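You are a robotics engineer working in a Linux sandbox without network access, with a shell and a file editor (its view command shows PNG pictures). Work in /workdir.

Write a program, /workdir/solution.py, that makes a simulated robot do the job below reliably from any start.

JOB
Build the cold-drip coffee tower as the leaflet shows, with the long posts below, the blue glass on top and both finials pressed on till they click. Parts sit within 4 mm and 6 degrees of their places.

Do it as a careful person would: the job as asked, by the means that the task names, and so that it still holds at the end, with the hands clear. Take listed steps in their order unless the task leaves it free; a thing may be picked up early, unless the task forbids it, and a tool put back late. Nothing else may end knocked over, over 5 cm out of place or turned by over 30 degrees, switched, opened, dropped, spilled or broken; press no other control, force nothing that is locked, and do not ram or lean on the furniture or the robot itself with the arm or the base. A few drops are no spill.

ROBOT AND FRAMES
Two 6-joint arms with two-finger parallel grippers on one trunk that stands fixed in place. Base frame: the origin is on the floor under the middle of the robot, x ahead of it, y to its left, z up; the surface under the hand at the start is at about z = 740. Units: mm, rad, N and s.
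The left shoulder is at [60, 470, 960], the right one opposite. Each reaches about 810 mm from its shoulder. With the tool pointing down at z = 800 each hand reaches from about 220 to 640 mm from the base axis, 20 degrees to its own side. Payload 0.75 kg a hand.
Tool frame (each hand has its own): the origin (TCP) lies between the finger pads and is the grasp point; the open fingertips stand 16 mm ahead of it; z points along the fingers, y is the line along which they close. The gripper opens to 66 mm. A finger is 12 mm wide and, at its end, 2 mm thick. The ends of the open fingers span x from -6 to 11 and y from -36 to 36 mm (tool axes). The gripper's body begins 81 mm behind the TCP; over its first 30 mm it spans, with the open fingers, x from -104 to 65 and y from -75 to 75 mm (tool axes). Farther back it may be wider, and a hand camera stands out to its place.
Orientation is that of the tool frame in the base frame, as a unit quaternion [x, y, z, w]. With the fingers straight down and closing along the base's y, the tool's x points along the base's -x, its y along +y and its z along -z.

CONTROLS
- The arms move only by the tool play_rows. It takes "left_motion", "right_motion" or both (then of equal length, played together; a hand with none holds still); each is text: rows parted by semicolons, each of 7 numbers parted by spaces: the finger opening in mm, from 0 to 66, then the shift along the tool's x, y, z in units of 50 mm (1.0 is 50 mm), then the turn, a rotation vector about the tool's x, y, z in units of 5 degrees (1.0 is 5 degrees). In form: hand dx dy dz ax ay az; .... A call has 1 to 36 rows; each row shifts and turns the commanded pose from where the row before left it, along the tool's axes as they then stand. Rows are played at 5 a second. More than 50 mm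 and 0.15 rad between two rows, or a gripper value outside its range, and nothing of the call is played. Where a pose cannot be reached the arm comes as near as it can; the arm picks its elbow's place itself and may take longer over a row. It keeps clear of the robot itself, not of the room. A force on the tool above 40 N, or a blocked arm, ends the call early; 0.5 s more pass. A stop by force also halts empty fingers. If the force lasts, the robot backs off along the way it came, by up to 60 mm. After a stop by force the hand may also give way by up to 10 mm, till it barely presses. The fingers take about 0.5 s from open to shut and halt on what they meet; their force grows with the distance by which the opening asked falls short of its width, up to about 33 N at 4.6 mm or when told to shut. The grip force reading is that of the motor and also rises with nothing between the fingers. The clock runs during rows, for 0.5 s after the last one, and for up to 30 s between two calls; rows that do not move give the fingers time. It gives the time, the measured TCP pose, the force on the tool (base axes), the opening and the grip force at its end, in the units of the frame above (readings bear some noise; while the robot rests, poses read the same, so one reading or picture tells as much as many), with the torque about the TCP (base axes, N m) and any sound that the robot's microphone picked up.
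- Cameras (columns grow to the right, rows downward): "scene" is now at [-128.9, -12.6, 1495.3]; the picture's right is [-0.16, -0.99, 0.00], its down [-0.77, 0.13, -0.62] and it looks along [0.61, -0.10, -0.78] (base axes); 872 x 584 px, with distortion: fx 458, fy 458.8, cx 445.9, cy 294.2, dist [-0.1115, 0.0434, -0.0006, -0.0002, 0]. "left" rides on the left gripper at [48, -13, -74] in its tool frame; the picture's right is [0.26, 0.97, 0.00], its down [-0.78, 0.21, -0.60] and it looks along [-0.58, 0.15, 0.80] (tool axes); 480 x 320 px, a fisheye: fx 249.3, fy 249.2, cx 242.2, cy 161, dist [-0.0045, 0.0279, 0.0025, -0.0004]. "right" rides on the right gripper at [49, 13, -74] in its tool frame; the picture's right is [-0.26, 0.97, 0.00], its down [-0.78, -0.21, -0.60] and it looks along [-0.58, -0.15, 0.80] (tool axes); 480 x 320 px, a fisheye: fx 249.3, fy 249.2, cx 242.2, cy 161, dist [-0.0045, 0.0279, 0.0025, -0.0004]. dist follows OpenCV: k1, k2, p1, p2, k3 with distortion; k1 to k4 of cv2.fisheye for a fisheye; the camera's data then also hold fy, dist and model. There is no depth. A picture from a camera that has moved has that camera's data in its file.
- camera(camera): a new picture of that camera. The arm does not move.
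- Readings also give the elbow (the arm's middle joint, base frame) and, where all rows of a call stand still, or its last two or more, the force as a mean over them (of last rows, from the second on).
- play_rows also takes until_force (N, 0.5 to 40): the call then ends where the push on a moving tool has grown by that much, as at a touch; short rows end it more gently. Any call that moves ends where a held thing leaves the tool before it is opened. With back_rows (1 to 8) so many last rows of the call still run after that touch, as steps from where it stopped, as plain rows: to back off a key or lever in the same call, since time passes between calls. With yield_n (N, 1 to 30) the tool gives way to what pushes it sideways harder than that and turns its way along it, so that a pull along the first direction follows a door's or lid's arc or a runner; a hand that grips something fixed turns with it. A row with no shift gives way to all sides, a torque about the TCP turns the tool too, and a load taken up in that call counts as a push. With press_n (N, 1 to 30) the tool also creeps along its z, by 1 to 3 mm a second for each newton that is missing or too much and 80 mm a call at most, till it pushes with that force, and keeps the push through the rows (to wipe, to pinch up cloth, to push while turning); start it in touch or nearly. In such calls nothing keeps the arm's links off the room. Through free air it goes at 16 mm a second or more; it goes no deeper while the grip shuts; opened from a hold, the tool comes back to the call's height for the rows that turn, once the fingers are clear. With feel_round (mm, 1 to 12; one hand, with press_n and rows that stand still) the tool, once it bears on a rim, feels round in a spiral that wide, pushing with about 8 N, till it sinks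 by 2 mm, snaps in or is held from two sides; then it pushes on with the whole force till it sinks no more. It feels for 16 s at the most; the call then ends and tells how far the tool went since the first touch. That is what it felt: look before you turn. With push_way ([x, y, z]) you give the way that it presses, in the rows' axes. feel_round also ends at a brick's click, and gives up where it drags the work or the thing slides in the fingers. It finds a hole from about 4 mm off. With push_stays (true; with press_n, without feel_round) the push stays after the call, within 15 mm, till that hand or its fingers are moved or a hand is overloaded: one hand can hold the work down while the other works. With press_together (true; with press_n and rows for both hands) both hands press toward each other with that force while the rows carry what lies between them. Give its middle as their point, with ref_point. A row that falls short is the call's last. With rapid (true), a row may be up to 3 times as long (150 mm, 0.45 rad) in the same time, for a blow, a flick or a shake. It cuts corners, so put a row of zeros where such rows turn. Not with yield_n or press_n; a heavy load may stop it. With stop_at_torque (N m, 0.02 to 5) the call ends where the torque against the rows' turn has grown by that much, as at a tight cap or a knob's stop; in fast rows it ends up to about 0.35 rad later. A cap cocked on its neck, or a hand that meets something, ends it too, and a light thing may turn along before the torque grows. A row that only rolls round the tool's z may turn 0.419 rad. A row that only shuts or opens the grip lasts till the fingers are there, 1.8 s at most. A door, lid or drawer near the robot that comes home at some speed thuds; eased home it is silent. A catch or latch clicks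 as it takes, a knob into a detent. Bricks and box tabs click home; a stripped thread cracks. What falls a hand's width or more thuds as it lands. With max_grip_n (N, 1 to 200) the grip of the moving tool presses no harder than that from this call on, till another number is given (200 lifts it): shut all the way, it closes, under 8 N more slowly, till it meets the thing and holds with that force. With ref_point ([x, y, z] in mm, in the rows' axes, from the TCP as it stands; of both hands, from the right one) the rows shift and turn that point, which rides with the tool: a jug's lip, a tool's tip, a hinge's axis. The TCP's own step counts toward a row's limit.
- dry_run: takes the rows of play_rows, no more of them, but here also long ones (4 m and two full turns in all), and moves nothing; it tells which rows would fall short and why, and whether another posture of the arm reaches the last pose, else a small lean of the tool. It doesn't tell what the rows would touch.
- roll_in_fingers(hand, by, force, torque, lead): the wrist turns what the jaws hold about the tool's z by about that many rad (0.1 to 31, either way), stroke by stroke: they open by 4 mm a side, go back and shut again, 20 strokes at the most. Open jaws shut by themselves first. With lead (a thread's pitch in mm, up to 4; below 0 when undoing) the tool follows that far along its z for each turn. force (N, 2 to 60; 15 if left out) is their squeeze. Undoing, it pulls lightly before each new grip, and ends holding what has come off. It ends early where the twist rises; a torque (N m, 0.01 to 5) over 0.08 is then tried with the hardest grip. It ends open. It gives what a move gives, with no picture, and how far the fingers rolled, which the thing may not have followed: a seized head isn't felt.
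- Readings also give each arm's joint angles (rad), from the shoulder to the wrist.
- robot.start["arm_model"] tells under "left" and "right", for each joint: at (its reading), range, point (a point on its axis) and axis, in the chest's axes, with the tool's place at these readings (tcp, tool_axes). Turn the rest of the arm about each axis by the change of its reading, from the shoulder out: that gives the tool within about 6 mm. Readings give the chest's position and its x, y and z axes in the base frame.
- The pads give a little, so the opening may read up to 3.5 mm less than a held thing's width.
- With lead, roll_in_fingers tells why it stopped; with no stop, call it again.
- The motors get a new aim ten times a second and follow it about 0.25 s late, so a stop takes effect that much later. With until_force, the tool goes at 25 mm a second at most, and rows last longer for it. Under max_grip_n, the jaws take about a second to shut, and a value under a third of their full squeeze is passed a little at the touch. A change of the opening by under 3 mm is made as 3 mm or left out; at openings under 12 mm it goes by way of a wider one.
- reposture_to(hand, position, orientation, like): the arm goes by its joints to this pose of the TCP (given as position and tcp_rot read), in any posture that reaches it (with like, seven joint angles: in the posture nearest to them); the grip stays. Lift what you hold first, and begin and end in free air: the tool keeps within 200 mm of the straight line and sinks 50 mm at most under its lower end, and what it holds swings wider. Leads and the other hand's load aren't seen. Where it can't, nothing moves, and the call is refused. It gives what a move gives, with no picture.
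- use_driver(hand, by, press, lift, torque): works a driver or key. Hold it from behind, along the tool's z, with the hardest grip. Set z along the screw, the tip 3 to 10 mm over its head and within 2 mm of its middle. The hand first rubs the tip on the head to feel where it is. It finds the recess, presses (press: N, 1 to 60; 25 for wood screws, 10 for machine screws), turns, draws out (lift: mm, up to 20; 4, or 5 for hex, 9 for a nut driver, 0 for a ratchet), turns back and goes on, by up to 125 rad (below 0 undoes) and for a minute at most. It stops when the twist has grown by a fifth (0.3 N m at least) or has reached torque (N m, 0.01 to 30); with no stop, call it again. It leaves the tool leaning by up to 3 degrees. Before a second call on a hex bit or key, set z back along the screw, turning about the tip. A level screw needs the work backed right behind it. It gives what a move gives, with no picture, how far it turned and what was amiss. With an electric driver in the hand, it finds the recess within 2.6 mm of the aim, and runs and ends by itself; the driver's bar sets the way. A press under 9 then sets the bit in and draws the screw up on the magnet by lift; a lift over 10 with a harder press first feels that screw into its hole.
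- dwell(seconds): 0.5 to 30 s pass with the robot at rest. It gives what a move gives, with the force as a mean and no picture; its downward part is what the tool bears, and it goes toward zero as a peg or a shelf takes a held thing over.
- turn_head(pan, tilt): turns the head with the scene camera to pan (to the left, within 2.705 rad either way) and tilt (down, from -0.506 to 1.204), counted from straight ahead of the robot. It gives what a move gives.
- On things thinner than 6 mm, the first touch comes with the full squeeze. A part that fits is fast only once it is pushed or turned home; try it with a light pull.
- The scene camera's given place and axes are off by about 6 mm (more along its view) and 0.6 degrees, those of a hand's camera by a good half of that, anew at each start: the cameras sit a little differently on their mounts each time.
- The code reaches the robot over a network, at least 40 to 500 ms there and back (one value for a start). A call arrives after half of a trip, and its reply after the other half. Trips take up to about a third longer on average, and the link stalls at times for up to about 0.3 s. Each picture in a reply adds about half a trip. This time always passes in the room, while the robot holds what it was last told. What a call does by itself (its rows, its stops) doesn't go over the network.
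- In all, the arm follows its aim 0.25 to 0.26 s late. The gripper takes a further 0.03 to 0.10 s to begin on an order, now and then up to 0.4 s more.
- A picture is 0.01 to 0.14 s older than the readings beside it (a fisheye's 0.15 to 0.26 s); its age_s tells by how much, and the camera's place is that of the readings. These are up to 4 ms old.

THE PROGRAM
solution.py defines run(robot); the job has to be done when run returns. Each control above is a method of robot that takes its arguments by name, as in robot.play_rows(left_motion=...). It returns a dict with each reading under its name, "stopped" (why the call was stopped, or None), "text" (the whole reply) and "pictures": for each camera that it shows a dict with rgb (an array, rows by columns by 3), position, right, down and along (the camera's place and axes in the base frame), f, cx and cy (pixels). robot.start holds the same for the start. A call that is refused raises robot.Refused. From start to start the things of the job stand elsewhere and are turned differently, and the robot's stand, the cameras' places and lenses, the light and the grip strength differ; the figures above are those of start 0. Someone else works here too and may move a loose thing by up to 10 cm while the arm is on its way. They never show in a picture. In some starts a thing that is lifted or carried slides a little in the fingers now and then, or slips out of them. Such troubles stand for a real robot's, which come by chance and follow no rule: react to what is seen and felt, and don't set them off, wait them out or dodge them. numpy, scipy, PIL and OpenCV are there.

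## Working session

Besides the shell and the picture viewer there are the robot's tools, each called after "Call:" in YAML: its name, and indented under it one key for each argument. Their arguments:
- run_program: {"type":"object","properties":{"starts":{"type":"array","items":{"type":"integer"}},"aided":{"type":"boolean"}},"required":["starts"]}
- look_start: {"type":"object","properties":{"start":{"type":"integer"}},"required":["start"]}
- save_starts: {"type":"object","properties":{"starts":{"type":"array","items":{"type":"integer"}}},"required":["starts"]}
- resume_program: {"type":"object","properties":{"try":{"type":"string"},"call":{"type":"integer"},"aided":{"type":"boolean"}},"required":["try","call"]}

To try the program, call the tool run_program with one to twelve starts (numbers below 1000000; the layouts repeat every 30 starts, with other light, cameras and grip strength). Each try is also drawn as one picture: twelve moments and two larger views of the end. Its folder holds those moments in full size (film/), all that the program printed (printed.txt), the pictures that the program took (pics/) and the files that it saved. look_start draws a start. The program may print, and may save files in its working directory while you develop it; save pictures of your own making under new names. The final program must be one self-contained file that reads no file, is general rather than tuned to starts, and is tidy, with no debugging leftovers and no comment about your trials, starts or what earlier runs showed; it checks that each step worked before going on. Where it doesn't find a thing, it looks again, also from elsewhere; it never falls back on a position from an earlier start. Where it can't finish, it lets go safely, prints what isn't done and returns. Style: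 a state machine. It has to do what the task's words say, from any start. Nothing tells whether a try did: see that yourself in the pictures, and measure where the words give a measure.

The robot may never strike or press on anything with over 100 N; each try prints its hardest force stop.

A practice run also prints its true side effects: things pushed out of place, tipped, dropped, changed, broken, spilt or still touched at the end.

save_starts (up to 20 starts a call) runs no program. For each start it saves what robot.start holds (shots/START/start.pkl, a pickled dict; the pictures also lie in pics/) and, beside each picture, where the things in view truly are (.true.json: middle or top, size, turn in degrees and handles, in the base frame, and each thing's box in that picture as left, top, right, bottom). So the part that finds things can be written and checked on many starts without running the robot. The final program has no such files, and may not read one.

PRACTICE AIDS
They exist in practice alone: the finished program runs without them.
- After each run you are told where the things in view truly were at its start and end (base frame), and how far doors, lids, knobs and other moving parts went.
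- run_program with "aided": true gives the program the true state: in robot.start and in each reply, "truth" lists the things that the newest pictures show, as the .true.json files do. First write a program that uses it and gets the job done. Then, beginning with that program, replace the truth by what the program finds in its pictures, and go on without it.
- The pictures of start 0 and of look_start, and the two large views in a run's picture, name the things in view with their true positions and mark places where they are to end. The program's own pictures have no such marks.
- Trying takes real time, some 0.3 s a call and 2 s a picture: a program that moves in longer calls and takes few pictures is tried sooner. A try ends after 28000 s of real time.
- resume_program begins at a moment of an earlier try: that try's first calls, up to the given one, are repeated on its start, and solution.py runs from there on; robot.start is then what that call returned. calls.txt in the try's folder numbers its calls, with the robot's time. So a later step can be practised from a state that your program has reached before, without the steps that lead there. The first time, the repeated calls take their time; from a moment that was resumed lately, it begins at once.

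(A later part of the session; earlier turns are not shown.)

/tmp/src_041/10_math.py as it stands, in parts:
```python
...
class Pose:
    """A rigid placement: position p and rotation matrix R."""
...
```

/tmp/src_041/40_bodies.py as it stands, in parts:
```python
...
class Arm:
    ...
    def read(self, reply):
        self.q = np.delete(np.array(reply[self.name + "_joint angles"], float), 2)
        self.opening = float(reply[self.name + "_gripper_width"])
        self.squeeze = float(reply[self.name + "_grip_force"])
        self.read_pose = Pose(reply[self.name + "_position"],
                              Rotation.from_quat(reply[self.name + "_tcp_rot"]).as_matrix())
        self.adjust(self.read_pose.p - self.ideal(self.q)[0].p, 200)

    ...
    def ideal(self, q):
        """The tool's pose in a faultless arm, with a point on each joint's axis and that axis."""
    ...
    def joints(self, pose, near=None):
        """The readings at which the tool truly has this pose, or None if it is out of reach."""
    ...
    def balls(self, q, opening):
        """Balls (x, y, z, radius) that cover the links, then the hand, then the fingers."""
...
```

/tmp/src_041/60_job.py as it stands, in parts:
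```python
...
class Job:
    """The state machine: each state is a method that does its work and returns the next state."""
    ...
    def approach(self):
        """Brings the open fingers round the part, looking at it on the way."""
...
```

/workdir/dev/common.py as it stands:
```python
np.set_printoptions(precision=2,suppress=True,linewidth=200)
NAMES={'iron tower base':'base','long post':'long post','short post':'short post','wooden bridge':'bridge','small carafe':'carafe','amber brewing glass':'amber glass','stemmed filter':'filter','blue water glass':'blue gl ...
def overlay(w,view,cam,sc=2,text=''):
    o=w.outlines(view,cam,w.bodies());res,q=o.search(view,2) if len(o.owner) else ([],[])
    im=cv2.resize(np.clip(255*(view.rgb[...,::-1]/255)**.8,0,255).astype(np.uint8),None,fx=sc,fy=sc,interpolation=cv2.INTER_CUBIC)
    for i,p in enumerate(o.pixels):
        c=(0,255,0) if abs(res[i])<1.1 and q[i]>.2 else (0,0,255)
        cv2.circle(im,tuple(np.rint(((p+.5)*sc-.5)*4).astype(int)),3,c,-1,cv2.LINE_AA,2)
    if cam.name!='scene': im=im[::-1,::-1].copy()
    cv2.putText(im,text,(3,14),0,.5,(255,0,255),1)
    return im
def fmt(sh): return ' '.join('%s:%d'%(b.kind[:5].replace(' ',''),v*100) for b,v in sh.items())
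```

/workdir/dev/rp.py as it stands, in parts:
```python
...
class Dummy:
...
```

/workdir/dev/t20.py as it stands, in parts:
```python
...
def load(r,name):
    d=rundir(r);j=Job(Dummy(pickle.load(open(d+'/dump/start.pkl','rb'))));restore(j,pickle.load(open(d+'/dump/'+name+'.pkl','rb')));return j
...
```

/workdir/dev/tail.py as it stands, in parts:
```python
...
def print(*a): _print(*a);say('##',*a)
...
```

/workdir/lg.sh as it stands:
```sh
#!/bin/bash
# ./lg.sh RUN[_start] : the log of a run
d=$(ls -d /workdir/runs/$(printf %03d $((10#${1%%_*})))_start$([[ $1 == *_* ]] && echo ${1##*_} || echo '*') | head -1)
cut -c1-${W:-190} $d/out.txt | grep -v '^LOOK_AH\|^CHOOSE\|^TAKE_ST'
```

```bash
cd /workdir/dev; export OMP_NUM_THREADS=1; cat t20.py | head -30; cat lib.py | head -30; cat > t30.py <<'E'
from t20 import *
for run,ns in (('041_start18',(190,199,208,226)),('041_start20',(127,136,145,154,163))):
    M=pickle.load(open('/workdir/runs/%s/dump/moves.pkl'%run,'rb'))
    import glob
    j=load(run,sorted(glob.glob('/workdir/runs/%s/dump/s*approach.pkl'%run))[2].split('/')[-1][:-4])
    for m in M:
        if m['n'] in ns:
            a=[x for x in j.world.arms if x.name==m['arm']][0]
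            for q,nm in ((m['q'],'at'),(m['goal'],'goal')):
                t,pts,_=a.ideal(q)
                b=a.balls(q,66 if '18' in run else 44)
                g=np.hypot(np.maximum(b[:,0]-170,0),np.maximum(b[:,2]-833,0))-b[:,3]
                col=np.hypot(np.hypot(b[:,0]-60,np.abs(b[:,1])-470),np.maximum(b[:,2]-950,0))-85-b[:,3]
                i=g.argmin()
                print(run,m['n'],nm,'q',np.round(q,2).tolist(),'tcp',t.p,'z',np.round(t.R[:,2],2).tolist(),'y',np.round(t.R[:,1],2).tolist(),'deck',i,b[i],round(g[i],1),'col',round(col[9:].min()))
E
python3 t30.py
```

```text
from rp import *
def load(r,name):
    d=rundir(r);j=Job(Dummy(pickle.load(open(d+'/dump/start.pkl','rb'))));restore(j,pickle.load(open(d+'/dump/'+name+'.pkl','rb')));return j
if __name__=='__main__':
  for name in ('s019_look_ahead','s186_choose','s230_choose'):
    j=load('36_12',name);P=j.planner
    for p in j.loose():
        if p.kind=='short post':
            T=P.takings(p);print(name,p.pose.p,[(a.name,round(np.degrees(np.arccos(-h.tool.R[2,2]))),round(c,1)) for (a,h),c in T.items()])
            o,seat,e=j.tower.outlook(p.kind,j.loose());T=P.takings(p,o);print('    later',[(a.name,round(np.degrees(np.arccos(-h.tool.R[2,2]))),round(c,1)) for (a,h),c in T.items()])
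    if name>'s2':
        S=P.settings(p,j.tower.seat(1),j.tower.step.entry) if 0 else P.settings([p for p in j.loose() if p.kind=='short post'][0],j.tower.seat(j.tower.open_sides()[0]),j.tower.step.entry)
        print('settings',[(a.name,round(np.degrees(np.arccos(-h.tool.R[2,2]))),round(c,1)) for (a,h),c in S.items()])
import glob,pickle,json,os,sys,time
_src=''.join(open(f).read() for f in sorted(glob.glob('/workdir/src/*.py')))
open('/tmp/allsrc.py','w').write(_src)
exec(compile(_src,'/tmp/allsrc.py','exec'))
exec(open('/workdir/dev/common.py').read())
cv2.setNumThreads(1)
def start_truth(s):
    s%=30;T=[]
    for c in('scene','left','right'):
        for t in json.load(open(f'/workdir/shots/{s}/pics/000_{c}.true.json'))['things']:
            if not any(u['name']==t['name'] and u['centre']==t['centre'] for u in T): T.append(t)
    return T
def start_of(s): return pickle.load(open(f'/workdir/shots/{s}/start.pkl','rb'))
def truth_bodies(T):
    return [(NAMES[t['name']],Pose([*t['centre'][:2],740+RACK*(t['foot_top_z'][0]>745)],about_z(np.radians(t['yaw'])))) for t in T if t['name'] in NAMES]
def truth_world(s,start=None):
    w=World(start or start_of(s))
    B=truth_bodies(start_truth(s));ps=[p for k,p in B if k=='long post'];qs=[p for k,p in B if k=='short post']
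    B=[(k,p) for k,p in B if k!='board']+[('board',Pose(np.mean([p.p for p in ps+qs],0)*(1,1,0)+(0,0,740),ps[0].R))]
    for k,p in B:
        P=[x for x in w.parts if x.kind==k and x.anchor is None]
        if P: P[0].put(p,on_table(.4,.006))
    return w
def grid(ims,cols,path='/workdir/pics/a.png'):
    ims=list(ims)
    h=max(i.shape[0] for i in ims);w=max(i.shape[1] for i in ims)
    ims=[cv2.copyMakeBorder(i,0,h-i.shape[0],0,w-i.shape[1],0) for i in ims]
    while len(ims)%cols: ims.append(ims[0]*0)
    cv2.imwrite(path,np.vstack([np.hstack(ims[i:i+cols]) for i in range(0,len(ims),cols)]))Traceback (most recent call last):
  File "/workdir/dev/t30.py", line 5, in <module>
    j=load(run,sorted(glob.glob('/workdir/runs/%s/dump/s*approach.pkl'%run))[2].split('/')[-1][:-4])
  File "/workdir/dev/t20.py", line 3, in load
    d=rundir(r);j=Job(Dummy(pickle.load(open(d+'/dump/start.pkl','rb'))));restore(j,pickle.load(open(d+'/dump/'+name+'.pkl','rb')));return j
  File "/workdir/dev/rp.py", line 3, in rundir
    def rundir(r): return sorted(glob.glob('/workdir/runs/%03d_start%s'%(int(str(r).split('_')[0]),(str(r).split('_')+['*'])[1])))[0]
                          ~~~~~~~~~~~~~~~~~~~~~~~~~~~~~~~~~~~~~~~~~~~~~~~~~~~~~~~~~~~~~~~~~~~~~~~~~~~~~~~~~~~~~~~~~~~~~~~~~~~~~~~~^^^
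IndexError: list index out of range
```

```bash
cd /workdir/dev; export OMP_NUM_THREADS=1; sed -i "s/j=load(run,/j=load(run.replace('start',''),/" t30.py; python3 t30.py; python3 -c "
import pickle;s=pickle.load(open('/workdir/runs/041_start18/dump/start.pkl','rb'));print([k for k in s]); print(s['arm_model'].keys())"
```

```text
041_start18 190 at q [0.81, 0.46, 2.14, 0.86, 0.76, 1.42] tcp [ 218.79 -152.83  775.45] z [-0.39, 0.35, -0.85] y [0.91, 0.31, -0.28] deck 29 [ 206.01 -165.78  824.09   14.  ] 22.0 col 192
041_start18 190 goal q [0.82, 0.49, 2.14, 0.9, 0.74, 1.39] tcp [ 212.46 -150.31  764.88] z [-0.39, 0.35, -0.85] y [0.9, 0.31, -0.29] deck 29 [ 200.43 -162.92  813.78   14.  ] 16.4 col 189
041_start18 199 at q [0.8, 0.44, 2.15, 0.84, 0.78, 1.44] tcp [ 218.45 -158.8   779.63] z [-0.39, 0.34, -0.85] y [0.91, 0.3, -0.29] deck 29 [ 205.69 -170.92  828.86   14.  ] 21.7 col 187
041_start18 199 goal q [0.82, 0.49, 2.14, 0.89, 0.74, 1.39] tcp [ 212.42 -150.41  764.79] z [-0.39, 0.35, -0.85] y [0.9, 0.31, -0.29] deck 29 [ 200.35 -163.    813.69   14.  ] 16.4 col 189
041_start18 208 at q [0.8, 0.46, 2.14, 0.87, 0.76, 1.41] tcp [ 219.54 -153.22  774.5 ] z [-0.38, 0.36, -0.85] y [0.91, 0.31, -0.28] deck 29 [ 206.72 -165.92  823.15   14.  ] 22.7 col 191
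041_start18 208 goal q [0.82, 0.49, 2.14, 0.89, 0.74, 1.4] tcp [ 212.39 -150.46  764.66] z [-0.39, 0.35, -0.85] y [0.9, 0.31, -0.29] deck 29 [ 200.27 -163.01  813.57   14.  ] 16.3 col 189
041_start18 226 at q [0.81, 0.46, 2.14, 0.84, 0.76, 1.43] tcp [ 218.57 -155.03  775.65] z [-0.39, 0.34, -0.86] y [0.91, 0.31, -0.28] deck 29 [ 205.55 -167.57  824.42   14.  ] 21.5 col 190
041_start18 226 goal q [0.83, 0.49, 2.14, 0.89, 0.74, 1.4] tcp [ 212.49 -150.38  764.59] z [-0.39, 0.35, -0.85] y [0.9, 0.31, -0.29] deck 29 [ 200.28 -162.91  813.47   14.  ] 16.3 col 189
041_start20 127 at q [1.12, 0.61, 1.77, 0.21, 0.54, -0.76] tcp [248.91 -33.57 762.75] z [0.01, 0.26, -0.97] y [-0.99, -0.13, -0.04] deck 25 [200.93 -80.39 847.09  20.  ] 14.0 col 308
041_start20 127 goal q [1.12, 0.62, 1.77, 0.22, 0.52, -0.77] tcp [248.77 -32.53 759.14] z [0.01, 0.26, -0.96] y [-0.99, -0.13, -0.04] deck 25 [201.   -79.91 843.23  20.  ] 12.6 col 308
041_start20 136 at q [1.12, 0.6, 1.77, 0.22, 0.53, -0.76] tcp [248.25 -33.82 764.06] z [0.01, 0.26, -0.97] y [-0.99, -0.13, -0.04] deck 25 [200.39 -81.18 848.15  20.  ] 14.0 col 307
041_start20 136 goal q [1.12, 0.62, 1.77, 0.22, 0.52, -0.77] tcp [248.82 -32.51 759.35] z [0.01, 0.26, -0.96] y [-0.99, -0.13, -0.04] deck 25 [201.05 -79.92 843.41  20.  ] 12.8 col 308
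041_start20 145 at q [1.12, 0.61, 1.77, 0.22, 0.53, -0.76] tcp [249.17 -34.17 762.92] z [0.01, 0.26, -0.97] y [-0.99, -0.12, -0.04] deck 25 [201.23 -81.08 847.22  20.  ] 14.3 col 307
041_start20 145 goal q [1.12, 0.62, 1.77, 0.22, 0.52, -0.77] tcp [248.87 -32.48 759.39] z [0.01, 0.26, -0.96] y [-0.99, -0.13, -0.04] deck 25 [201.07 -79.88 843.45  20.  ] 12.8 col 308
041_start20 154 at q [1.12, 0.61, 1.77, 0.22, 0.53, -0.76] tcp [249.03 -34.29 762.96] z [0.01, 0.26, -0.97] y [-0.99, -0.13, -0.04] deck 25 [201.08 -81.29 847.21  20.  ] 14.2 col 307
041_start20 154 goal q [1.12, 0.62, 1.77, 0.22, 0.52, -0.77] tcp [248.89 -32.26 759.71] z [0.01, 0.26, -0.96] y [-0.99, -0.13, -0.04] deck 25 [201.06 -79.68 843.72  20.  ] 12.9 col 308
041_start20 163 at q [1.11, 0.61, 1.78, 0.23, 0.52, -0.78] tcp [250.03 -34.11 762.32] z [0.01, 0.27, -0.96] y [-0.99, -0.13, -0.04] deck 25 [202.14 -81.83 846.13  20.  ] 14.7 col 306
041_start20 163 goal q [1.12, 0.62, 1.77, 0.22, 0.53, -0.77] tcp [248.57 -32.51 759.38] z [0.01, 0.26, -0.96] y [-0.99, -0.13, -0.04] deck 25 [200.8  -79.86 843.49  20.  ] 12.5 col 308
['stopped', 'text', 'clock', 'left_position', 'left_tcp_rot', 'left_wrist_force', 'left_wrist_torque', 'left_gripper_width', 'left_grip_force', 'left_joint angles', 'left_elbow', 'right_position', 'right_tcp_rot', 'right_wrist_force', 'right_wrist_torque', 'right_gripper_width', 'right_grip_force', 'right_joint angles', 'right_elbow', 'chest position', 'chest axes', 'head pan, tilt', 'truth', 'pictures', 'arm_model']
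dict_keys(['left', 'right'])
```

```bash
cd /workdir/dev; export OMP_NUM_THREADS=1; cat > t30.py <<'E'
from t20 import *
import glob
R=[]
for d in sorted(glob.glob('/workdir/runs/04[1]_start*')+glob.glob('/workdir/runs/03[67]_start*')):
    run=d.split('/')[-1]
    try: M=pickle.load(open(d+'/dump/moves.pkl','rb'))
    except Exception: continue
    j=Job(Dummy(pickle.load(open(d+'/dump/start.pkl','rb'))))
    bad={int(l.split()[1]) for l in open(d+'/out.txt') if 'extra' in l and "robot's body" in l}
    W={int(l.split()[0]):float(l.split(' w ')[1].split()[0]) for l in open(d+'/out.txt') if ' mv ' in l}
    for m in M:
        a=[x for x in j.world.arms if x.name==m['arm']][0]
        q=a.joints(Pose(*m['poses'][-1]),m['q'])
        if q is None: continue
        out=[]
        for q in (q,m['q']):
            b=a.balls(q,W.get(m['n'],66))
            g=np.hypot(np.maximum(b[:,0]-170,0),np.maximum(b[:,2]-833,0))-b[:,3]
            out+=[round(g[5:].min(),1),5+g[5:].argmin()]
        R.append((out,run,m['n'],m['n'] in bad,W.get(m['n'])))
for r in sorted(R)[:45]: print(*r)
E
python3 t30.py | sed 's/np.float64//g;s/np.int64//g'
```

```text
[(-0.6), (29), (3.2), (29)] 041_start18 307 True 66.1
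[(-0.6), (29), (4.0), (29)] 041_start18 280 True 66.1
[(-0.5), (29), (2.6), (29)] 041_start18 235 True 66.1
[(-0.5), (29), (2.9), (29)] 041_start18 298 True 66.1
[(-0.4), (29), (1.7), (29)] 041_start18 262 True 66.1
[(-0.4), (29), (2.7), (29)] 041_start18 289 True 66.1
[(-0.4), (29), (3.2), (29)] 041_start18 271 True 66.1
[(-0.4), (29), (3.4), (29)] 041_start18 226 True 66.1
[(-0.4), (29), (3.8), (29)] 041_start18 244 True 66.1
[(-0.4), (29), (4.3), (29)] 041_start18 208 True 66.1
[(-0.4), (29), (4.3), (29)] 041_start18 253 True 66.1
[(-0.3), (29), (3.5), (29)] 041_start18 199 True 66.1
[(-0.3), (29), (3.6), (29)] 041_start18 217 True 66.1
[(-0.2), (29), (3.6), (29)] 041_start18 190 True 66.1
[(1.7), (29), (1.9), (29)] 041_start18 263 False None
[(2.6), (29), (2.8), (29)] 041_start18 236 False None
[(2.7), (29), (2.8), (29)] 041_start18 290 False None
[(3.0), (29), (3.1), (29)] 041_start18 299 False None
[(3.3), (29), (2.9), (29)] 041_start18 272 False None
[(3.4), (29), (3.2), (29)] 041_start18 227 False None
[(3.6), (29), (3.2), (29)] 041_start18 191 False None
[(3.7), (29), (3.3), (29)] 041_start18 218 False None
[(3.7), (29), (3.5), (29)] 041_start18 200 False None
[(3.8), (29), (3.9), (29)] 041_start18 245 False None
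[(4.1), (25), (4.2), (25)] 041_start20 128 False None
[(4.1), (25), (4.2), (25)] 041_start20 137 False None
[(4.2), (29), (4.4), (29)] 041_start18 281 False None
[(4.3), (25), (4.5), (25)] 041_start20 155 False None
[(4.4), (29), (4.1), (29)] 041_start18 209 False None
[(4.4), (29), (4.3), (29)] 041_start18 254 False None
[(4.5), (25), (4.7), (25)] 041_start20 146 False None
[(5.7), (25), (4.9), (25)] 041_start20 164 False 44.4
[(5.8), (25), (4.9), (25)] 041_start20 163 False 44.4
[(5.9), (25), (4.2), (25)] 041_start20 127 True 44.4
[(6.1), (25), (4.3), (25)] 041_start20 136 True 44.4
[(6.1), (25), (4.5), (25)] 041_start20 145 True 44.4
[(6.2), (25), (4.4), (25)] 041_start20 154 True 44.4
[(6.3), (25), (4.8), (25)] 041_start20 165 False None
[(8.2), (29), (7.6), (29)] 041_start18 278 False 66.1
[(8.3), (29), (8.1), (29)] 041_start18 233 False 66.1
[(8.3), (29), (8.2), (29)] 041_start18 305 False 66.1
[(8.3), (29), (8.8), (29)] 041_start18 260 False 66.1
[(8.5), (29), (8.6), (29)] 041_start18 287 False 66.1
[(8.9), (29), (8.3), (29)] 041_start18 242 False 66.1
[(9.0), (29), (6.4), (29)] 041_start18 197 False 66.1
```

```bash
cd /workdir; W=220 ./lg.sh 41_17 | grep -n '^##\|^APPROACH\|seek\|find\|seated' | head -70
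```

```text
1:## drops {5: ('grasp', 0.769450951027386), 4: ('grasp', 0.5137079870251255), 2: ('carry', 0.8768239829806057)}
23:APPROACH [0] call 19 t 56 real 135 carafe right pitch 40 w 60 side 0 stop None at [ 473.  -159.8  740. ]
26:## trouble: the carafe is not where it was
30:      find carafe right fallen True was [ 472.9 -159.8  740. ] 3 -> 100 (array([ 424.6, -114.3,  740. ]), 0) cpu 0.3
32:APPROACH [0] call 25 t 73 real 189 carafe left pitch 30 w 60 side 0 stop None at [ 424.4 -114.1  740. ]
59:   seated carafe [ 0.1  0.2 -0.4] lean 0.2
61:APPROACH [1] call 48 t 135 real 336 long post left pitch 20 w 19 side 1 stop None at [474.8 339.6 749.7]
91:   seated long post [-0.2  0.4  0.3] lean 0.4
93:APPROACH [2] call 74 t 195 real 511 long post left pitch 20 w 19 side -1 stop None at [476.8 289.7 749.7]
105:## INJECTED DROP of long post from [480.2  58.3 869.3]
107:## trouble: injected drop
111:      seek long post 58 -> 79 moved [ 2.7 -0.5  2.5] turned 6.1
112:      find long post left fallen True was False 0 -> 79 (array([556.9,  86.9, 763. ]), 6) cpu 3.0
113:## rest [([565.0, 88.0, 827.0], 0), ([489.0, 136.0, 807.0], 0)]
115:      seek long post 47 -> 91 moved [ 1.9 -3.   0.5] turned 1.4
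116:APPROACH [2] call 89 t 234 real 625 long post left pitch 30 w 19 side -1 stop None at [560.3  83.4 761.3]
146:   seated long post [ 0.4  0.3 -0.1] lean 0.6
148:APPROACH [3] call 115 t 293 real 780 bridge left pitch 15 w 12 side 0 stop None at [379.8 311.4 740. ]
180:      seek bridge 20 -> 98 moved [  1.5   5.2 -14.1] turned 13.9
182:## trouble: the bridge is not home
185:APPROACH [3] call 145 t 360 real 964 bridge right pitch 45 w 28 side 0 stop None at [516.6  52.6 851.7]
215:      seek bridge 29 -> 82 moved [  2.2   0.2 -12.1] turned 12.3
217:## trouble: the bridge is not home
220:APPROACH [3] call 173 t 424 real 1148 bridge right pitch 45 w 28 side 0 stop None at [519.7  49.  852.6]
250:      seek bridge 10 -> 99 moved [  4.1   3.6 -13.1] turned 12.4
251:## trouble: the bridge is not home
254:APPROACH [3] call 200 t 482 real 1323 bridge right pitch 45 w 28 side 0 stop None at [519.   50.6 852.7]
283:      seek bridge 29 -> 86 moved [  2.6   0.2 -12.4] turned 12.5
285:## trouble: the bridge is not home
288:APPROACH [3] call 227 t 540 real 1484 bridge right pitch 45 w 28 side 0 stop None at [520.   48.9 852.5]
302:      seek bridge 57 -> 71 moved [0.4 0.  0.8] turned 0.8
318:      seek bridge 20 -> 93 moved [  3.   -0.3 -12.6] turned 12.6
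320:## trouble: the bridge is not home
323:APPROACH [3] call 254 t 597 real 1635 bridge right pitch 45 w 28 side 0 stop None at [520.5  48.4 852.4]
350:      seek bridge 58 -> 80 moved [-0.3  0.   0.9] turned 0.5
356:      seek bridge 23 -> 92 moved [  2.6  -0.1 -12.4] turned 12.7
358:## trouble: the bridge is not home
361:APPROACH [3] call 284 t 659 real 1805 bridge right pitch 45 w 28 side 0 stop None at [520.2  48.7 852.4]
379:      seek bridge 37 -> 95 moved [ 0.2  0.8 -2. ] turned 0.6
391:      seek bridge 28 -> 89 moved [  1.    0.7 -12.3] turned 12.3
393:## trouble: the bridge is not home
396:APPROACH [3] call 311 t 716 real 1924 bridge right pitch 45 w 28 side 0 stop None at [518.6  49.8 852.5]
411:      seek bridge 34 -> 99 moved [0.1 1.4 4.6] turned 3.6
426:      seek bridge 23 -> 95 moved [  0.7   0.9 -13.1] turned 12.9
428:## trouble: the bridge is not home
431:APPROACH [3] call 338 t 771 real 2043 bridge right pitch 45 w 28 side 0 stop None at [518.   49.5 852. ]
460:      seek bridge 26 -> 52 moved [  1.2   0.2 -12.1] turned 11.8
462:## trouble: the bridge is not home
465:APPROACH [3] call 365 t 824 real 2157 bridge right pitch 45 w 28 side 0 stop None at [518.3  49.1 852.2]
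498:      seek bridge 26 -> 52 moved [  1.4   0.1 -11.9] turned 11.0
500:## trouble: the bridge is not home
503:APPROACH [3] call 396 t 887 real 2299 bridge right pitch 45 w 28 side 0 stop None at [518.2  48.9 852. ]
535:      seek bridge 26 -> 95 moved [  1.2   0.3 -13. ] turned 13.0
537:## trouble: the bridge is not home
540:APPROACH [3] call 426 t 948 real 2441 bridge right pitch 45 w 28 side 0 stop None at [518.1  48.9 852.2]
557:      seek bridge 60 -> 75 moved [0.5 0.5 0.3] turned 0.5
570:      seek bridge 25 -> 97 moved [  0.6   0.6 -13. ] turned 13.1
572:## trouble: the bridge is not home
575:APPROACH [3] call 453 t 1003 real 2569 bridge right pitch 45 w 28 side 0 stop None at [517.9  49.5 852. ]
592:      seek bridge 59 -> 87 moved [0.1 0.2 0.6] turned 0.6
605:      seek bridge 22 -> 97 moved [  0.9   0.1 -12.8] turned 13.1
607:## trouble: the bridge is not home
610:APPROACH [3] call 480 t 1059 real 2684 bridge right pitch 45 w 28 side 0 stop None at [518.   48.9 852.1]
639:      seek bridge 24 -> 98 moved [  1.2   0.  -12.9] turned 13.1
641:## trouble: the bridge is not home
644:APPROACH [3] call 507 t 1116 real 2797 bridge right pitch 45 w 28 side 0 stop None at [518.2  48.8 852.1]
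661:      seek bridge 55 -> 84 moved [-0.5  0.5  1. ] turned 1.0
669:      seek bridge 53 -> 80 moved [-0.3  0.   1. ] turned 0.6
676:      seek bridge 8 -> 98 moved [  2.8   2.  -13. ] turned 12.5
677:## trouble: the bridge is not home
```

```bash
cd /workdir; cat src/45_world.py; W=220 ./lg.sh 41_17 | sed -n 104,122p
```

```text
# ---------------------------------------------------------------- seeing

FEW_POINTS = 12      # with fewer outline points in view, a picture tells nothing about a body
TABLE_AREA = (185, -660), (790, 540)
AGREES = 0.42        # share of a body's outline that has to be found for the body to count as seen
SURE = 0.62          # and the share from which no better pose is looked for
ASTRAY = np.array([3, 3, 5, 0.1, 0.1, 0.05])      # how a part may lean or hang on whatever it has met
PROPPED = [lean * DEGREE for lean in (74, 106, 58, 122)]      # leans at which to look for a part that lies against another


def on_table(shift, turn_angle=0.0):
    return np.array([shift, shift, 0, 0, 0, turn_angle])


def anyhow(shift, turn_angle):
    return np.array([shift] * 3 + [turn_angle] * 3)


def table_grid(xs, ys):
    return np.stack(np.meshgrid(xs, ys, [TABLE]), -1)[:, :, 0]


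def tilted(kind, lean, count, sweep=2 * np.pi):
    """Poses in which a part with this lean rests on the table's origin, at so many bearings."""
    shape, axes = SHAPES[kind], about_y(lean)
    height = TABLE - (shape.points @ axes[2]).min() * (lean > 0)
    rest = Pose(height * UP - (axes @ shape.middle) * (1, 1, 0), axes)
    return [Pose(R=about_z(sweep * k / count)) * rest for k in range(count)]


def standing(kind):
    """The poses in which a part may stand."""
    return tilted(kind, 0, *{"base": (18, np.pi), "bridge": (24, np.pi), "board": (48, 2 * np.pi)}.get(kind, (1,)))


def leans_of(kind):
    """The leans at which a round part may lie, or stand on its head."""
    if kind not in BALANCE:
        return []
    _, _, radii, heights = SHAPES[kind].bands.T[:4]
    hull = ConvexHull(np.c_[np.r_[radii, -radii, 0], np.r_[heights, heights, SHAPES[kind].high[2]]])
    leans = []
    for (x, z, _), ends in zip(hull.equations, hull.points[hull.simplices]):
        along = (ends - (0, BALANCE[kind])) @ (z, -x)
        if x > -0.01 and z > -0.9 and along.min() < 0 < along.max() and np.ptp(along) > 12:
            leans.append(np.arctan2(abs(x), -z))
    return leans


class World:
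    """The arms, cameras and parts, and the fitting of their models to pictures."""

    def __init__(self, start):
        self.belief = Belief()
        self.random = np.random.default_rng(0)
        self.arms = [Arm(name, self.belief, start) for name in ("left", "right")]
        self.head = HeadCamera(self.belief)
        self.parts = [Part(kind, self.belief) for kind in (
            "base", "board", "long post", "long post", "short post", "short post", "bridge", "bridge", "blue glass",
            "carafe", "amber glass", "lid", "finial", "finial", "filter")]
        self.base, self.board = self.parts[:2]
        for part, x in zip(self.parts[2:6], PEGS):
            part.put(Pose((x, 0, RACK)), np.array([0.3, 0.3, 0.1, 0.008, 0.008, 0]), self.board)
        self.backdrop = np.array([[2000.0, 0, 0]])        # points on the leaflet and the wall
        self.beyond = cKDTree(self.backdrop)              # spots of the table's plane that are no table
        self.bare_table = None

    @property
    def missing(self):
        return [part for part in self.parts if part.anchor is None or part.doubted]

    @property
    def floor(self):
        """How low the arms may go: while parts are missing, they keep above them."""
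        return TABLE + (170 if self.bare_table is None else 85 if self.missing else 0)

    def read(self, reply, moved):
        for arm in self.arms:
            arm.read(reply)
        self.belief.forget(moved.slop)
        self.belief.loosen(moved.slop, SLOP)
        self.belief.loosen(moved.offsets, 0.2 * SLOP)

    def other(self, arm):
        return self.arms[arm is self.arms[0]]

    def bodies(self):
        return [part for part in self.parts if part.known] + [finger for arm in self.arms for finger in arm.fingers]

    def screens(self, camera):
        """Balls that stand for whatever of the arms may hide things from this camera."""
        count = len(LINK_RADII)
        return np.vstack([arm.balls(arm.q, arm.opening)[:count + len(HAND_BALLS) * (arm.camera is not camera)]
                          for arm in self.arms])

    def open_view(self, camera, picture):
        view = View(picture)
        camera.register(view)
        view.pose = camera.pose
        eye, table = view.pose.p, table_grid(np.arange(240, 720, 12.0), np.arange(-500, 400, 12.0)).reshape(-1, 3)
        table = table[view.shows(view.pixels(table)) & ~screened(eye, table, self.screens(camera))]
        covered = np.isfinite(cast_all([(body.shape, body.pose) for body in self.bodies()], eye, unit(table - eye))[0])
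        view.balance(table[~covered], np.array([225.0, 222.0, 215.0]) if camera.white is None else camera.white)
        camera.white = view.white
        return view

    def outlines(self, view, camera, wanted, step=3.0):
        bodies = self.bodies()
        view.pose = camera.pose
        return Outlines(view, [(body.shape, body.pose) for body in bodies],
                        [bodies.index(body) for body in wanted], self.screens(camera), step)

    def jump(self, view, camera, wanted, slot):
        """Moves one slot of the belief, within its spread, to where the wanted bodies match the colours best."""
        values, vectors = np.linalg.eigh(self.belief.cov[slot, slot])
        root = vectors * np.sqrt(np.maximum(values, 0))
        lines, bodies, own = self.outlines(view, camera, wanted, 4.0), self.bodies(), camera.motion()
        if len(lines.owner) < FEW_POINTS:
            return
        chosen = np.arange(0, len(lines.owner), 1 + len(lines.owner) // 250)
        motions = {number: (bodies[number].motion() - own)[:, slot] @ root for number in set(lines.owner)}
        rates = np.array([lines.rates[i] @ motions[lines.owner[i]] for i in chosen])
        sizes, vectors = np.linalg.eigh(np.einsum("pik,pil->kl", rates, rates) / len(chosen))
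        sizes = np.sqrt(np.maximum(sizes, 1e-9))
        if sizes.max() < 1.5:
            return
        rates, best, spread = rates @ vectors, np.zeros(len(sizes)), 1.3 * sizes.max()
        for count in (1500, 500, 300, 200, 200):
            tries = best + self.random.normal(size=(count, len(sizes))) * np.minimum(1.3, spread / sizes) * (sizes > 0.7)
            tries[0] = best
            score = lines.match(view, chosen, (rates @ tries.T).transpose(2, 0, 1), min(spread / 2, 8))
            best = tries[(score - 0.004 * (tries ** 2).sum(1)).argmax()]
            if spread < 1.5:
                break
            spread /= 2.8
        self.belief.mean[slot] += root @ vectors @ best

    def evidence(self, view, camera, wanted, reach):
        """What the edges near the outlines say about the belief, and for each body in view the share found."""
        lines, bodies, own = self.outlines(view, camera, wanted), self.bodies(), camera.motion()
        offsets, quality = lines.search(view, reach)
        size = len(self.belief.mean)
        information, pull, shares = np.zeros((size, size)), np.zeros(size), {}
        for number in np.unique(lines.owner):
            body, mine = bodies[number], lines.owner == number
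            if mine.sum() < FEW_POINTS:
                continue
            miss, trust, slack = offsets[mine], lines.trust[mine], lines.slack[mine].mean()
            shares[body] = np.average((np.abs(miss) < 0.45 * reach + 0.1 + slack) & (quality[mine] > 0.2), weights=trust)
            middle = lines.world[mine].mean(0)
            rates = np.c_[np.einsum("pi,pik->pk", lines.normal[mine], lines.rates[mine]) @ lever(middle), 1 + 0 * miss]
            scale = 0.3 * (reach + slack)
            weights = trust * quality[mine] / (1 + (miss / scale) ** 2) / scale ** 2 * 0.5
            shift = 0.5 * body.shape.vague + 0.12 * length(middle - view.pose.p) / view.focal[0]
            fault = np.square(np.r_[anyhow(shift, 0.1 * shift / 30), 0.3 + 0.5 * slack])
            local = rates.T @ (rates * weights[:, None])
            damping = np.linalg.inv(np.eye(7) + local * fault)
            motion = lever(-middle) @ (body.motion() - own)
            information += motion.T @ (damping @ local)[:6, :6] @ motion
            pull += motion.T @ (damping @ rates.T @ (weights * miss))[:6]
        return information, pull, shares

    def fit(self, view, camera, wanted=None):
        """Updates the belief from a view; tells for each body in it the share of its outline that was found."""
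        belief = self.belief
        if wanted is None:
            wanted = [body for body in self.bodies() if body.slot
                      or body.arm.opening > 3 and (body.arm.calibrated or body.arm.camera is camera)]
        prior, cov, shares = belief.mean.copy(), belief.cov, {}
        own = [finger for finger in wanted if finger.kind == "finger" and finger.arm.camera is camera]
        if own:
            self.jump(view, camera, own, camera.error)
        self.jump(view, camera, [body for body in wanted if body not in own and body.slot], camera.slot)
        for body in wanted:
            if body.slot and self.spread(body, view) > 1.2:
                self.jump(view, camera, self.group(body), body.slot)
        for reach, least in ((4.5, 0.3), (3, 0.35), (2, AGREES), (2, AGREES)):
            information, pull, found = self.evidence(view, camera, wanted, reach)
            shares.update(found)
            if min(found.values(), default=1) < least:
                wanted = [body for body in wanted if found.get(body, 1) >= least]
                information, pull, _ = self.evidence(view, camera, wanted, reach)
            cov = np.linalg.solve(np.eye(len(prior)) + belief.cov @ information, belief.cov)
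            belief.mean = prior + cov @ (pull + information @ (belief.mean - prior))
        belief.cov = (cov + cov.T) / 2
        view.pose = camera.pose
        return shares

    def seek(self, part, view, camera, share, sigmas):
        """Searches round a part's pose for one that shows more of its outline than this share; tells the best share."""
        belief = self.belief
        best = mean, cov = belief.mean, belief.cov
        for scale, scatter in ((0.5, 0), (1, 0), (0.6, 1), (0.6, 1)):
            belief.mean, belief.cov = mean.copy(), cov.copy()
            part.loosen(scale * sigmas)
            belief.mean[part.slot] += scatter * self.random.multivariate_normal(
                np.zeros(6), (belief.cov - cov)[part.slot, part.slot], check_valid="ignore")
            found = self.fit(view, camera, self.group(part)).get(part, 0)
            if found > max(share + 0.12, AGREES):
                share, best = found, (belief.mean, belief.cov)
            if share > 0.75:
                break
        belief.mean, belief.cov = best
        view.pose = camera.pose
        return share

    def spread(self, part, view):
        """Roughly how many pixels the part may be off by its own uncertainty."""
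        sigmas = np.sqrt(np.abs(np.diag(self.belief.cov)[part.slot]))
        return ((sigmas[:3].max() + sigmas[3:].max() * part.shape.reach) * view.focal[0]
                / length(part.middle - view.pose.p))

    def group(self, part):
        """The part and those that stand on it."""
        return [part] + [rider for rider in self.parts if rider.carrier is part]

    def likely_places(self, part, view, camera, rests, propped):
        """Poses where the picture has the part's colours in a patch of its size, the best first.

        The part rests on the table or on a plate, or is propped up from the table against something.
        """
        (x0, y0), (x1, y1) = TABLE_AREA
        shape, group = part.shape, self.group(part)
        step = 3.0 if shape.reach < 45 else 5.0
        spots = table_grid(np.arange(x0, x1, step), np.arange(y0, y1, step)).reshape(-1, 3)
        spots = spots[np.isinf(self.beyond.query(spots, distance_upper_bound=4)[0])] - TABLE * UP
        plates = {plate: top for plate, top in ((self.base, PLATE), (self.board, RACK))
                  if plate.known and part.kind in STYLES and not propped}
        for plate, top in plates.items():
            spots[(np.abs(plate.pose.into(spots)) < plate.shape.high)[:, :2].all(1), 2] = top
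        colours = view.odds[..., sorted({stuff for member in group for stuff in member.shape.stuffs})].sum(-1)
        middles = spots + rests[0].out(shape.middle)
        pixels = view.pixels(middles)
        size = shape.reach * view.focal[0] / (1.3 * (view.pose.p[2] - TABLE))
        near, around = (view.sample(cv2.blur(colours, (int(k * size) | 1,) * 2), pixels) for k in (1.2, 4))
        keep = np.flatnonzero(view.shows(pixels, -10) & (near > 0.1))
        keep = keep[~screened(view.pose.p, middles[keep] + 10 * UP, self.screens(camera) * (1, 1, 1, 0.8))]
        taken = cKDTree(np.vstack([self.backdrop] + [other.pose.out(other.shape.skin) for other in self.parts
                                                     if other.known and other not in group and other not in plates]))
        if propped:
            keep = keep[taken.query(middles[keep])[0] < shape.reach]
        if not len(keep):
            return
        skin = np.vstack([shape.skin] + [rider.local.out(rider.shape.skin) for rider in group[1:]])
        spots, probes, scores = spots[keep], skin[self.random.choice(len(skin), 60)], []
        for rest in rests:
            pixels = view.pixels(spots[:, None] + rest.out(probes))
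            scores.append(np.where(view.shows(pixels), view.sample(colours, pixels), 0.3).mean(1) - around[keep])
        scores = np.array(scores)
        while scores.max() > 0.2:
            r, s = np.unravel_index(scores.argmax(), scores.shape)
            pose = rests[r].shifted(spots[s])
            alike = [np.trace(rest.R.T @ pose.R) > 2.5 for rest in rests]
            scores[np.ix_(alike, np.linalg.norm(spots - spots[s], axis=1) < 0.3 * shape.reach + 8)] = 0
            gaps = taken.query(pose.out(skin), distance_upper_bound=20)[0]
            if (gaps < 4).mean() < 0.12 and (gaps.min() < 15 or not propped):
                yield pose

    def find(self, part, view, camera, share, fallen):
        """Searches all of a view for a pose that suits a part clearly better than the believed one, of this share.

        Tells the share of the pose that is then believed. Leaning poses are tried only if the part may have fallen.
        """
        belief, group, close = self.belief, self.group(part), camera is not self.head
        before = best = belief.mean, belief.cov, part.anchor, part.carrier
        record, natural = max(share + 0.08, 0.6), [0] + leans_of(part.kind) * fallen
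        for lean in natural + PROPPED * (len(natural) > 1):
            propped = lean not in natural
            rests = tilted(part.kind, lean, 30 if lean < 3 else 1) if lean else standing(part.kind)
            for pose in islice(self.likely_places(part, view, camera, rests, propped), 6 * (record < 0.92 - 0.1 * propped)):
                belief.mean, belief.cov = before[0].copy(), before[1].copy()
                part.put(pose, on_table(5, 0.12 * (len(rests) > 1)) + ASTRAY * (1 if propped else 0.4 * (lean > 0)))
                shares = self.fit(view, camera, group)
                found, handicap = np.mean(list(shares.values())) if part in shares else 0, 0.04 * (lean > 0) + 0.04 * propped
                if close and fallen and not propped and part.kind in STYLES and 0.35 < found < 0.75:
                    found, handicap = self.seek(part, view, camera, found, 1.5 * ASTRAY), 0.08
                if found - handicap > record:
                    share, record, best = found, found - handicap, (belief.mean, belief.cov, part.anchor, None)
                if found > 0.85:
                    break
            belief.mean, belief.cov, part.anchor, part.carrier = before
            view.pose = camera.pose
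        belief.mean, belief.cov, part.anchor, part.carrier = best
        view.pose = camera.pose
        return share

    def map_table(self, view):
        """Finds from the head's view where the table is bare, and where the leaflet and the wall begin."""
        grid = table_grid(np.arange(180, 1000, 5.0), np.arange(-750, 600, 5.0))
        points, eye = grid.reshape(-1, 3), view.pose.p
        pixels = view.pixels(points)
        parts = [(part.shape, part.pose) for part in self.parts if part.known]
        covered = np.isfinite(cast_all(parts, eye, unit(points - eye))[0]) | screened(eye, points, self.screens(self.head))
        grey = cv2.GaussianBlur(view.rgb.mean(2), (0, 0), 0.8)
        printed = cv2.dilate(1 - grey / np.maximum(cv2.morphologyEx(grey, cv2.MORPH_CLOSE, np.ones((9, 9))), 1), None)
        plain = (view.sample(view.odds[..., TOP] + view.odds[..., STEEL], pixels) > 0.5) & (view.sample(printed, pixels) < 0.08)
        covered, plain, shown = (a.reshape(grid.shape[:2]).astype(np.uint8) for a in (covered, plain, view.shows(pixels)))
        covered = cv2.dilate(covered, np.ones((7, 7)))
        strange = cv2.morphologyEx((1 - plain) & (1 - covered) & shown, cv2.MORPH_CLOSE, np.ones((17, 17)))
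        strange = cv2.morphologyEx(strange, cv2.MORPH_OPEN, np.ones((17, 17)))
        foot = grid[(strange > cv2.erode(strange, np.ones((3, 3)))) & (grid[..., 0] > 480) & (grid[..., 1] > -640)
                    & (grid[..., 1] < 300)][::2]
        self.backdrop = np.vstack([self.backdrop] + [foot + (0.4 * z - 5, 0, z) for z in range(0, 280, 12)])
        self.beyond = cKDTree(np.vstack([self.backdrop, grid[(strange > 0) & (grid[..., 0] > 480)]]))
        bare = cv2.erode((plain | covered) & shown & (1 - strange), np.ones((7, 7)), borderValue=0) > 0
        bare &= (grid[..., 0] > 255) & (grid[..., 0] < 640) & (np.abs(grid[..., 1]) < 500)
        self.bare_table = grid[::2, ::2][bare[::2, ::2]]
   extra 84 {'heard': 'thud'}
## INJECTED DROP of long post from [480.2  58.3 869.3]
   85 230s mv L to [460.   9. 892.] err [20.7 48.8 69.4] dq [ -81 -143   24   -4  109   17] F [-2  1  1] w 0.0 g 24
## trouble: injected drop
RECOVER [2] call 85 t 230 real 581 
   87 234s mv L to [471.  67. 999.] err [ 0.6 -0.2  1.2] dq [-1 -1 -2  1 -1  0] F [ 1 -1 -4] w 36.0 g 0
   88 look L  | mean 87 of 6 
      seek long post 58 -> 79 moved [ 2.7 -0.5  2.5] turned 6.1
      find long post left fallen True was False 0 -> 79 (array([556.9,  86.9, 763. ]), 6) cpu 3.0
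## rest [([565.0, 88.0, 827.0], 0), ([489.0, 136.0, 807.0], 0)]
   89 look S long  47 | err [ 1.  -2.6  0.8] tilt 0 | mean 90 of 18 long:47 finge:57
      seek long post 47 -> 91 moved [ 1.9 -3.   0.5] turned 1.4
APPROACH [2] call 89 t 234 real 625 long post left pitch 30 w 19 side -1 stop None at [560.3  83.4 761.3]
   90 249s mv L to [552.  98. 901.] err [ 0.6  1.1 -0.8] dq [-2  0  2  1 -2 -5] F [-2  2  1] w 36.0 g 0
   91 look L long  96 | err [ 6.1 -2.9  1.5] tilt 0 | mean 97 of 7 
   92 252s mv L to [560.  93. 873.] err [1.4 1.  0.4] dq [-3  0  0  2 -2 -4] F [-1  1  2] w 36.0 g 0
   93 look L long  95 | err [ 6.5 -3.   1. ] tilt 0 | mean 97 of 7 
   94 256s mv L to [571.  86. 851.] err [1.4 0.2 1.2] dq [-3  2 -9  8  6 -7] F [-6  6  1] w 36.0 g 0
   95 258s mv L to [571.  86. 851.] err [0.8 1.  0.6] dq [-3 -3  6  3 -9 -2] F [10 -6 -3] w 36.0 g 0
```

```bash
cd /workdir; grep -h " look S " runs/03[4-7]*/out.txt runs/041_*/out.txt | wc -l;  for d in runs/03[4-7]* runs/041_*; do awk -v d=$d '/^[A-Z_]+ \[/{st=$2} / look S /{n=split($0,a,"of [0-9]+ "); m=split(a[n],b," "); for(i=1;i<=m;i++){split(b[i],c,":"); if(c[2]!="" && c[2]<35 && c[1]!="finge") printf "%s %s %s %s\n", d, $1, st, b[i]}}' $d/out.txt; done | awk '{k=$1" "$4; sub(/:.*/,"",k); s[k]=s[k]" "$2$3 substr($4,index($4,":"))} END{for(k in s) print k, substr(s[k],1,150)}' | sort | cut -c6-
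```

```text
586
036_start1 lid  366[12]:0
036_start11 caraf  24[0]:3
036_start13 amber  143[4]:0
036_start4 caraf  24[0]:0
036_start6 short  268[8]:30
036_start7 blue  19[0]:0
037_start1 blue  372[11]:2
037_start4 filte  296[10]:0 312[10]:0
041_start16 filte  338[9]:7 368[10]:7 399[11]:23 425[12]:15 441[12]:15 444[12]:0 460[12]:0 464[12]:30
041_start16 lid  460[12]:26
041_start16 short  265[7]:0
041_start17 long  173[3]:26 200[3]:20 227[3]:29 254[3]:26 284[3]:28 311[3]:25 338[3]:24 365[3]:25 396[3]:28 426[3]:25 453[3]:28 480[3]:25 507[3]:27
041_start21 bridg  133[3]:22
041_start22 lid  502[12]:17
041_start22 short  264[7]:13 291[7]:23
041_start23 lid  19[0]:0 491[12]:28
041_start24 blue  19[0]:14
041_start25 short  221[6]:5
041_start26 caraf  37[0]:34
041_start26 lid  443[12]:33
041_start28 filte  304[9]:15 348[10]:0 376[11]:8 401[12]:8
041_start28 finia  138[4]:0
```

```bash
cd /workdir/dev; ls ../runs/042_start30 ../runs/041_start24 | head -30; export OMP_NUM_THREADS=1; cat > t31.py <<'E'
import pickle,glob,numpy as np,sys
for d in sorted(sum([glob.glob('/workdir/runs/%s_start*'%r) for r in sys.argv[1:]],[])):
    if 'the tower is built' not in open(d+'/printed.txt').read(): continue
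    F=sorted(glob.glob(d+'/dump/v*.pkl'),key=lambda f:int(f.split('/v')[-1][:-4]))
    T=[pickle.load(open(f,'rb'))['truth'] for f in F[-12:]]
    if not T[-1]: continue
    L={}
    for t in T:
        for u in t:
            if u['name'] in('iron tower base','small carafe','amber brewing glass','stemmed filter','blue water glass','wooden lid'): L[u['name']]=u
            if u['name']=='wooden bridge': L['bridge%d'%(u['centre'][2]>900)]=u
    b=np.array(L['iron tower base']['centre'])
    print(d[-13:],' '.join('%s %.1f/%d/%d'%(k.split()[-1][:5] if 'glass' not in k else k[:4],np.hypot(*(np.array(L[k]['centre'])-b)[:2]),L[k]['centre'][2],L[k]['tilt']) for k in ('small carafe','bridge0','amber brewing glass','stemmed filter','bridge1','blue water glass','wooden lid') if k in L))
print(T[-1][0])
E
python3 t31.py 036 037 041
```

```text
../runs/041_start24:
calls.txt
dump
film
film.png
out.txt
ov
pics
printed.txt
solution.py

../runs/042_start30:
calls.txt
film
film.png
pics
printed.txt
solution.py
s/036_start10 caraf 0.0/798/0 bridg 1.0/871/0 ambe 1.0/886/0 filte 1.0/895/0 bridg 1.0/954/0 blue 2.2/980/0 lid 2.0/1028/0
s/036_start11 caraf 1.0/798/0 bridg 1.0/871/0 ambe 1.0/886/0 filte 1.0/895/0 bridg 1.0/954/0 blue 1.4/980/0 lid 1.0/1028/0
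s/036_start13 caraf 0.0/798/0 bridg 1.0/871/0 ambe 2.0/886/0 filte 2.0/895/0 bridg 1.0/954/0 blue 1.0/980/0 lid 1.4/1028/0
s/036_start14 caraf 1.0/798/0 bridg 1.4/871/0 ambe 2.2/886/0 filte 3.2/895/0 bridg 1.4/954/0 blue 1.4/980/0 lid 1.4/1028/0
s/036_start15 caraf 1.0/798/0 bridg 1.4/871/0 ambe 2.2/886/0 filte 1.0/895/0 bridg 1.0/954/0 blue 1.0/980/0 lid 1.4/1028/0
ns/036_start2 caraf 1.0/798/0 bridg 2.0/871/0 ambe 2.0/886/0 filte 2.2/895/0 bridg 1.4/954/0 blue 2.0/980/0 lid 1.0/1028/0
ns/036_start6 caraf 1.0/798/0 bridg 1.4/871/0 ambe 2.2/886/0 filte 2.8/895/0 bridg 1.4/954/0 blue 2.8/980/0 lid 3.6/1028/0
ns/036_start7 caraf 0.0/798/0 bridg 1.0/871/0 ambe 0.0/886/0 filte 1.4/895/0 bridg 0.0/954/0 blue 0.0/980/0 lid 1.0/1028/0
ns/036_start9 caraf 0.0/798/0 bridg 1.0/871/0 ambe 1.0/886/0 filte 2.2/895/0 bridg 1.0/954/0 blue 2.0/980/0 lid 2.2/1028/0
s/037_start12 caraf 1.0/798/0 bridg 1.0/871/0 ambe 1.0/886/0 filte 1.0/895/0 bridg 1.0/954/0 blue 1.0/980/0 lid 1.0/1028/0
s/037_start15 caraf 1.0/798/0 bridg 0.0/871/0 ambe 1.0/886/0 filte 2.0/895/0 bridg 1.0/954/0 blue 3.0/980/0 lid 2.0/1028/0
ns/037_start4 caraf 1.0/798/0 bridg 1.4/871/0 ambe 1.0/886/0 filte 2.0/895/0 bridg 1.4/954/0 blue 1.4/980/0 lid 0.0/1028/0
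s/041_start16 caraf 0.0/798/0 bridg 0.0/871/0 ambe 1.4/886/0 filte 2.2/895/0 bridg 1.4/954/0 blue 1.4/980/0 lid 2.2/1028/0
s/041_start21 caraf 1.4/798/0 bridg 1.4/871/0 ambe 1.0/886/0 filte 1.0/895/0 bridg 1.0/954/0 blue 2.2/980/0 lid 1.0/1028/0
s/041_start22 caraf 1.0/798/0 bridg 0.0/871/0 ambe 1.4/886/0 filte 2.2/895/0 bridg 0.0/954/0 blue 1.4/980/0 lid 1.0/1028/0
s/041_start23 caraf 0.0/798/0 bridg 1.0/871/0 ambe 0.0/886/0 filte 1.0/895/0 bridg 1.0/954/0 blue 1.4/980/0 lid 1.0/1028/0
s/041_start24 caraf 1.4/798/0 bridg 1.0/871/0 ambe 1.0/886/0 filte 2.0/895/0 bridg 1.4/954/0 blue 3.0/980/0 lid 3.0/1028/0
s/041_start25 caraf 1.0/798/0 bridg 1.0/871/0 ambe 1.0/886/0 filte 1.0/895/0 bridg 1.0/954/0 blue 0.0/980/0 lid 1.0/1028/0
s/041_start26 caraf 1.0/798/0 bridg 1.4/871/0 ambe 1.0/886/0 filte 1.0/895/0 bridg 1.4/954/0 blue 1.0/980/0 lid 1.0/1028/0
s/041_start27 caraf 0.0/798/0 bridg 1.4/871/0 ambe 2.2/886/0 filte 1.4/895/0 bridg 1.0/954/0 blue 1.4/980/0 lid 0.0/1028/0
s/041_start28 caraf 1.0/798/0 bridg 1.0/871/0 ambe 2.0/886/0 filte 1.4/895/0 bridg 0.0/954/0 blue 1.0/980/0 lid 0.0/1028/0
{'name': 'iron tower base', 'centre': [450.0, 1.0, 759.0], 'size': [190.0, 110.0, 38.0], 'yaw': -90.0, 'tilt': 0, 'foot_top_z': [740.0, 778.0]}
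```

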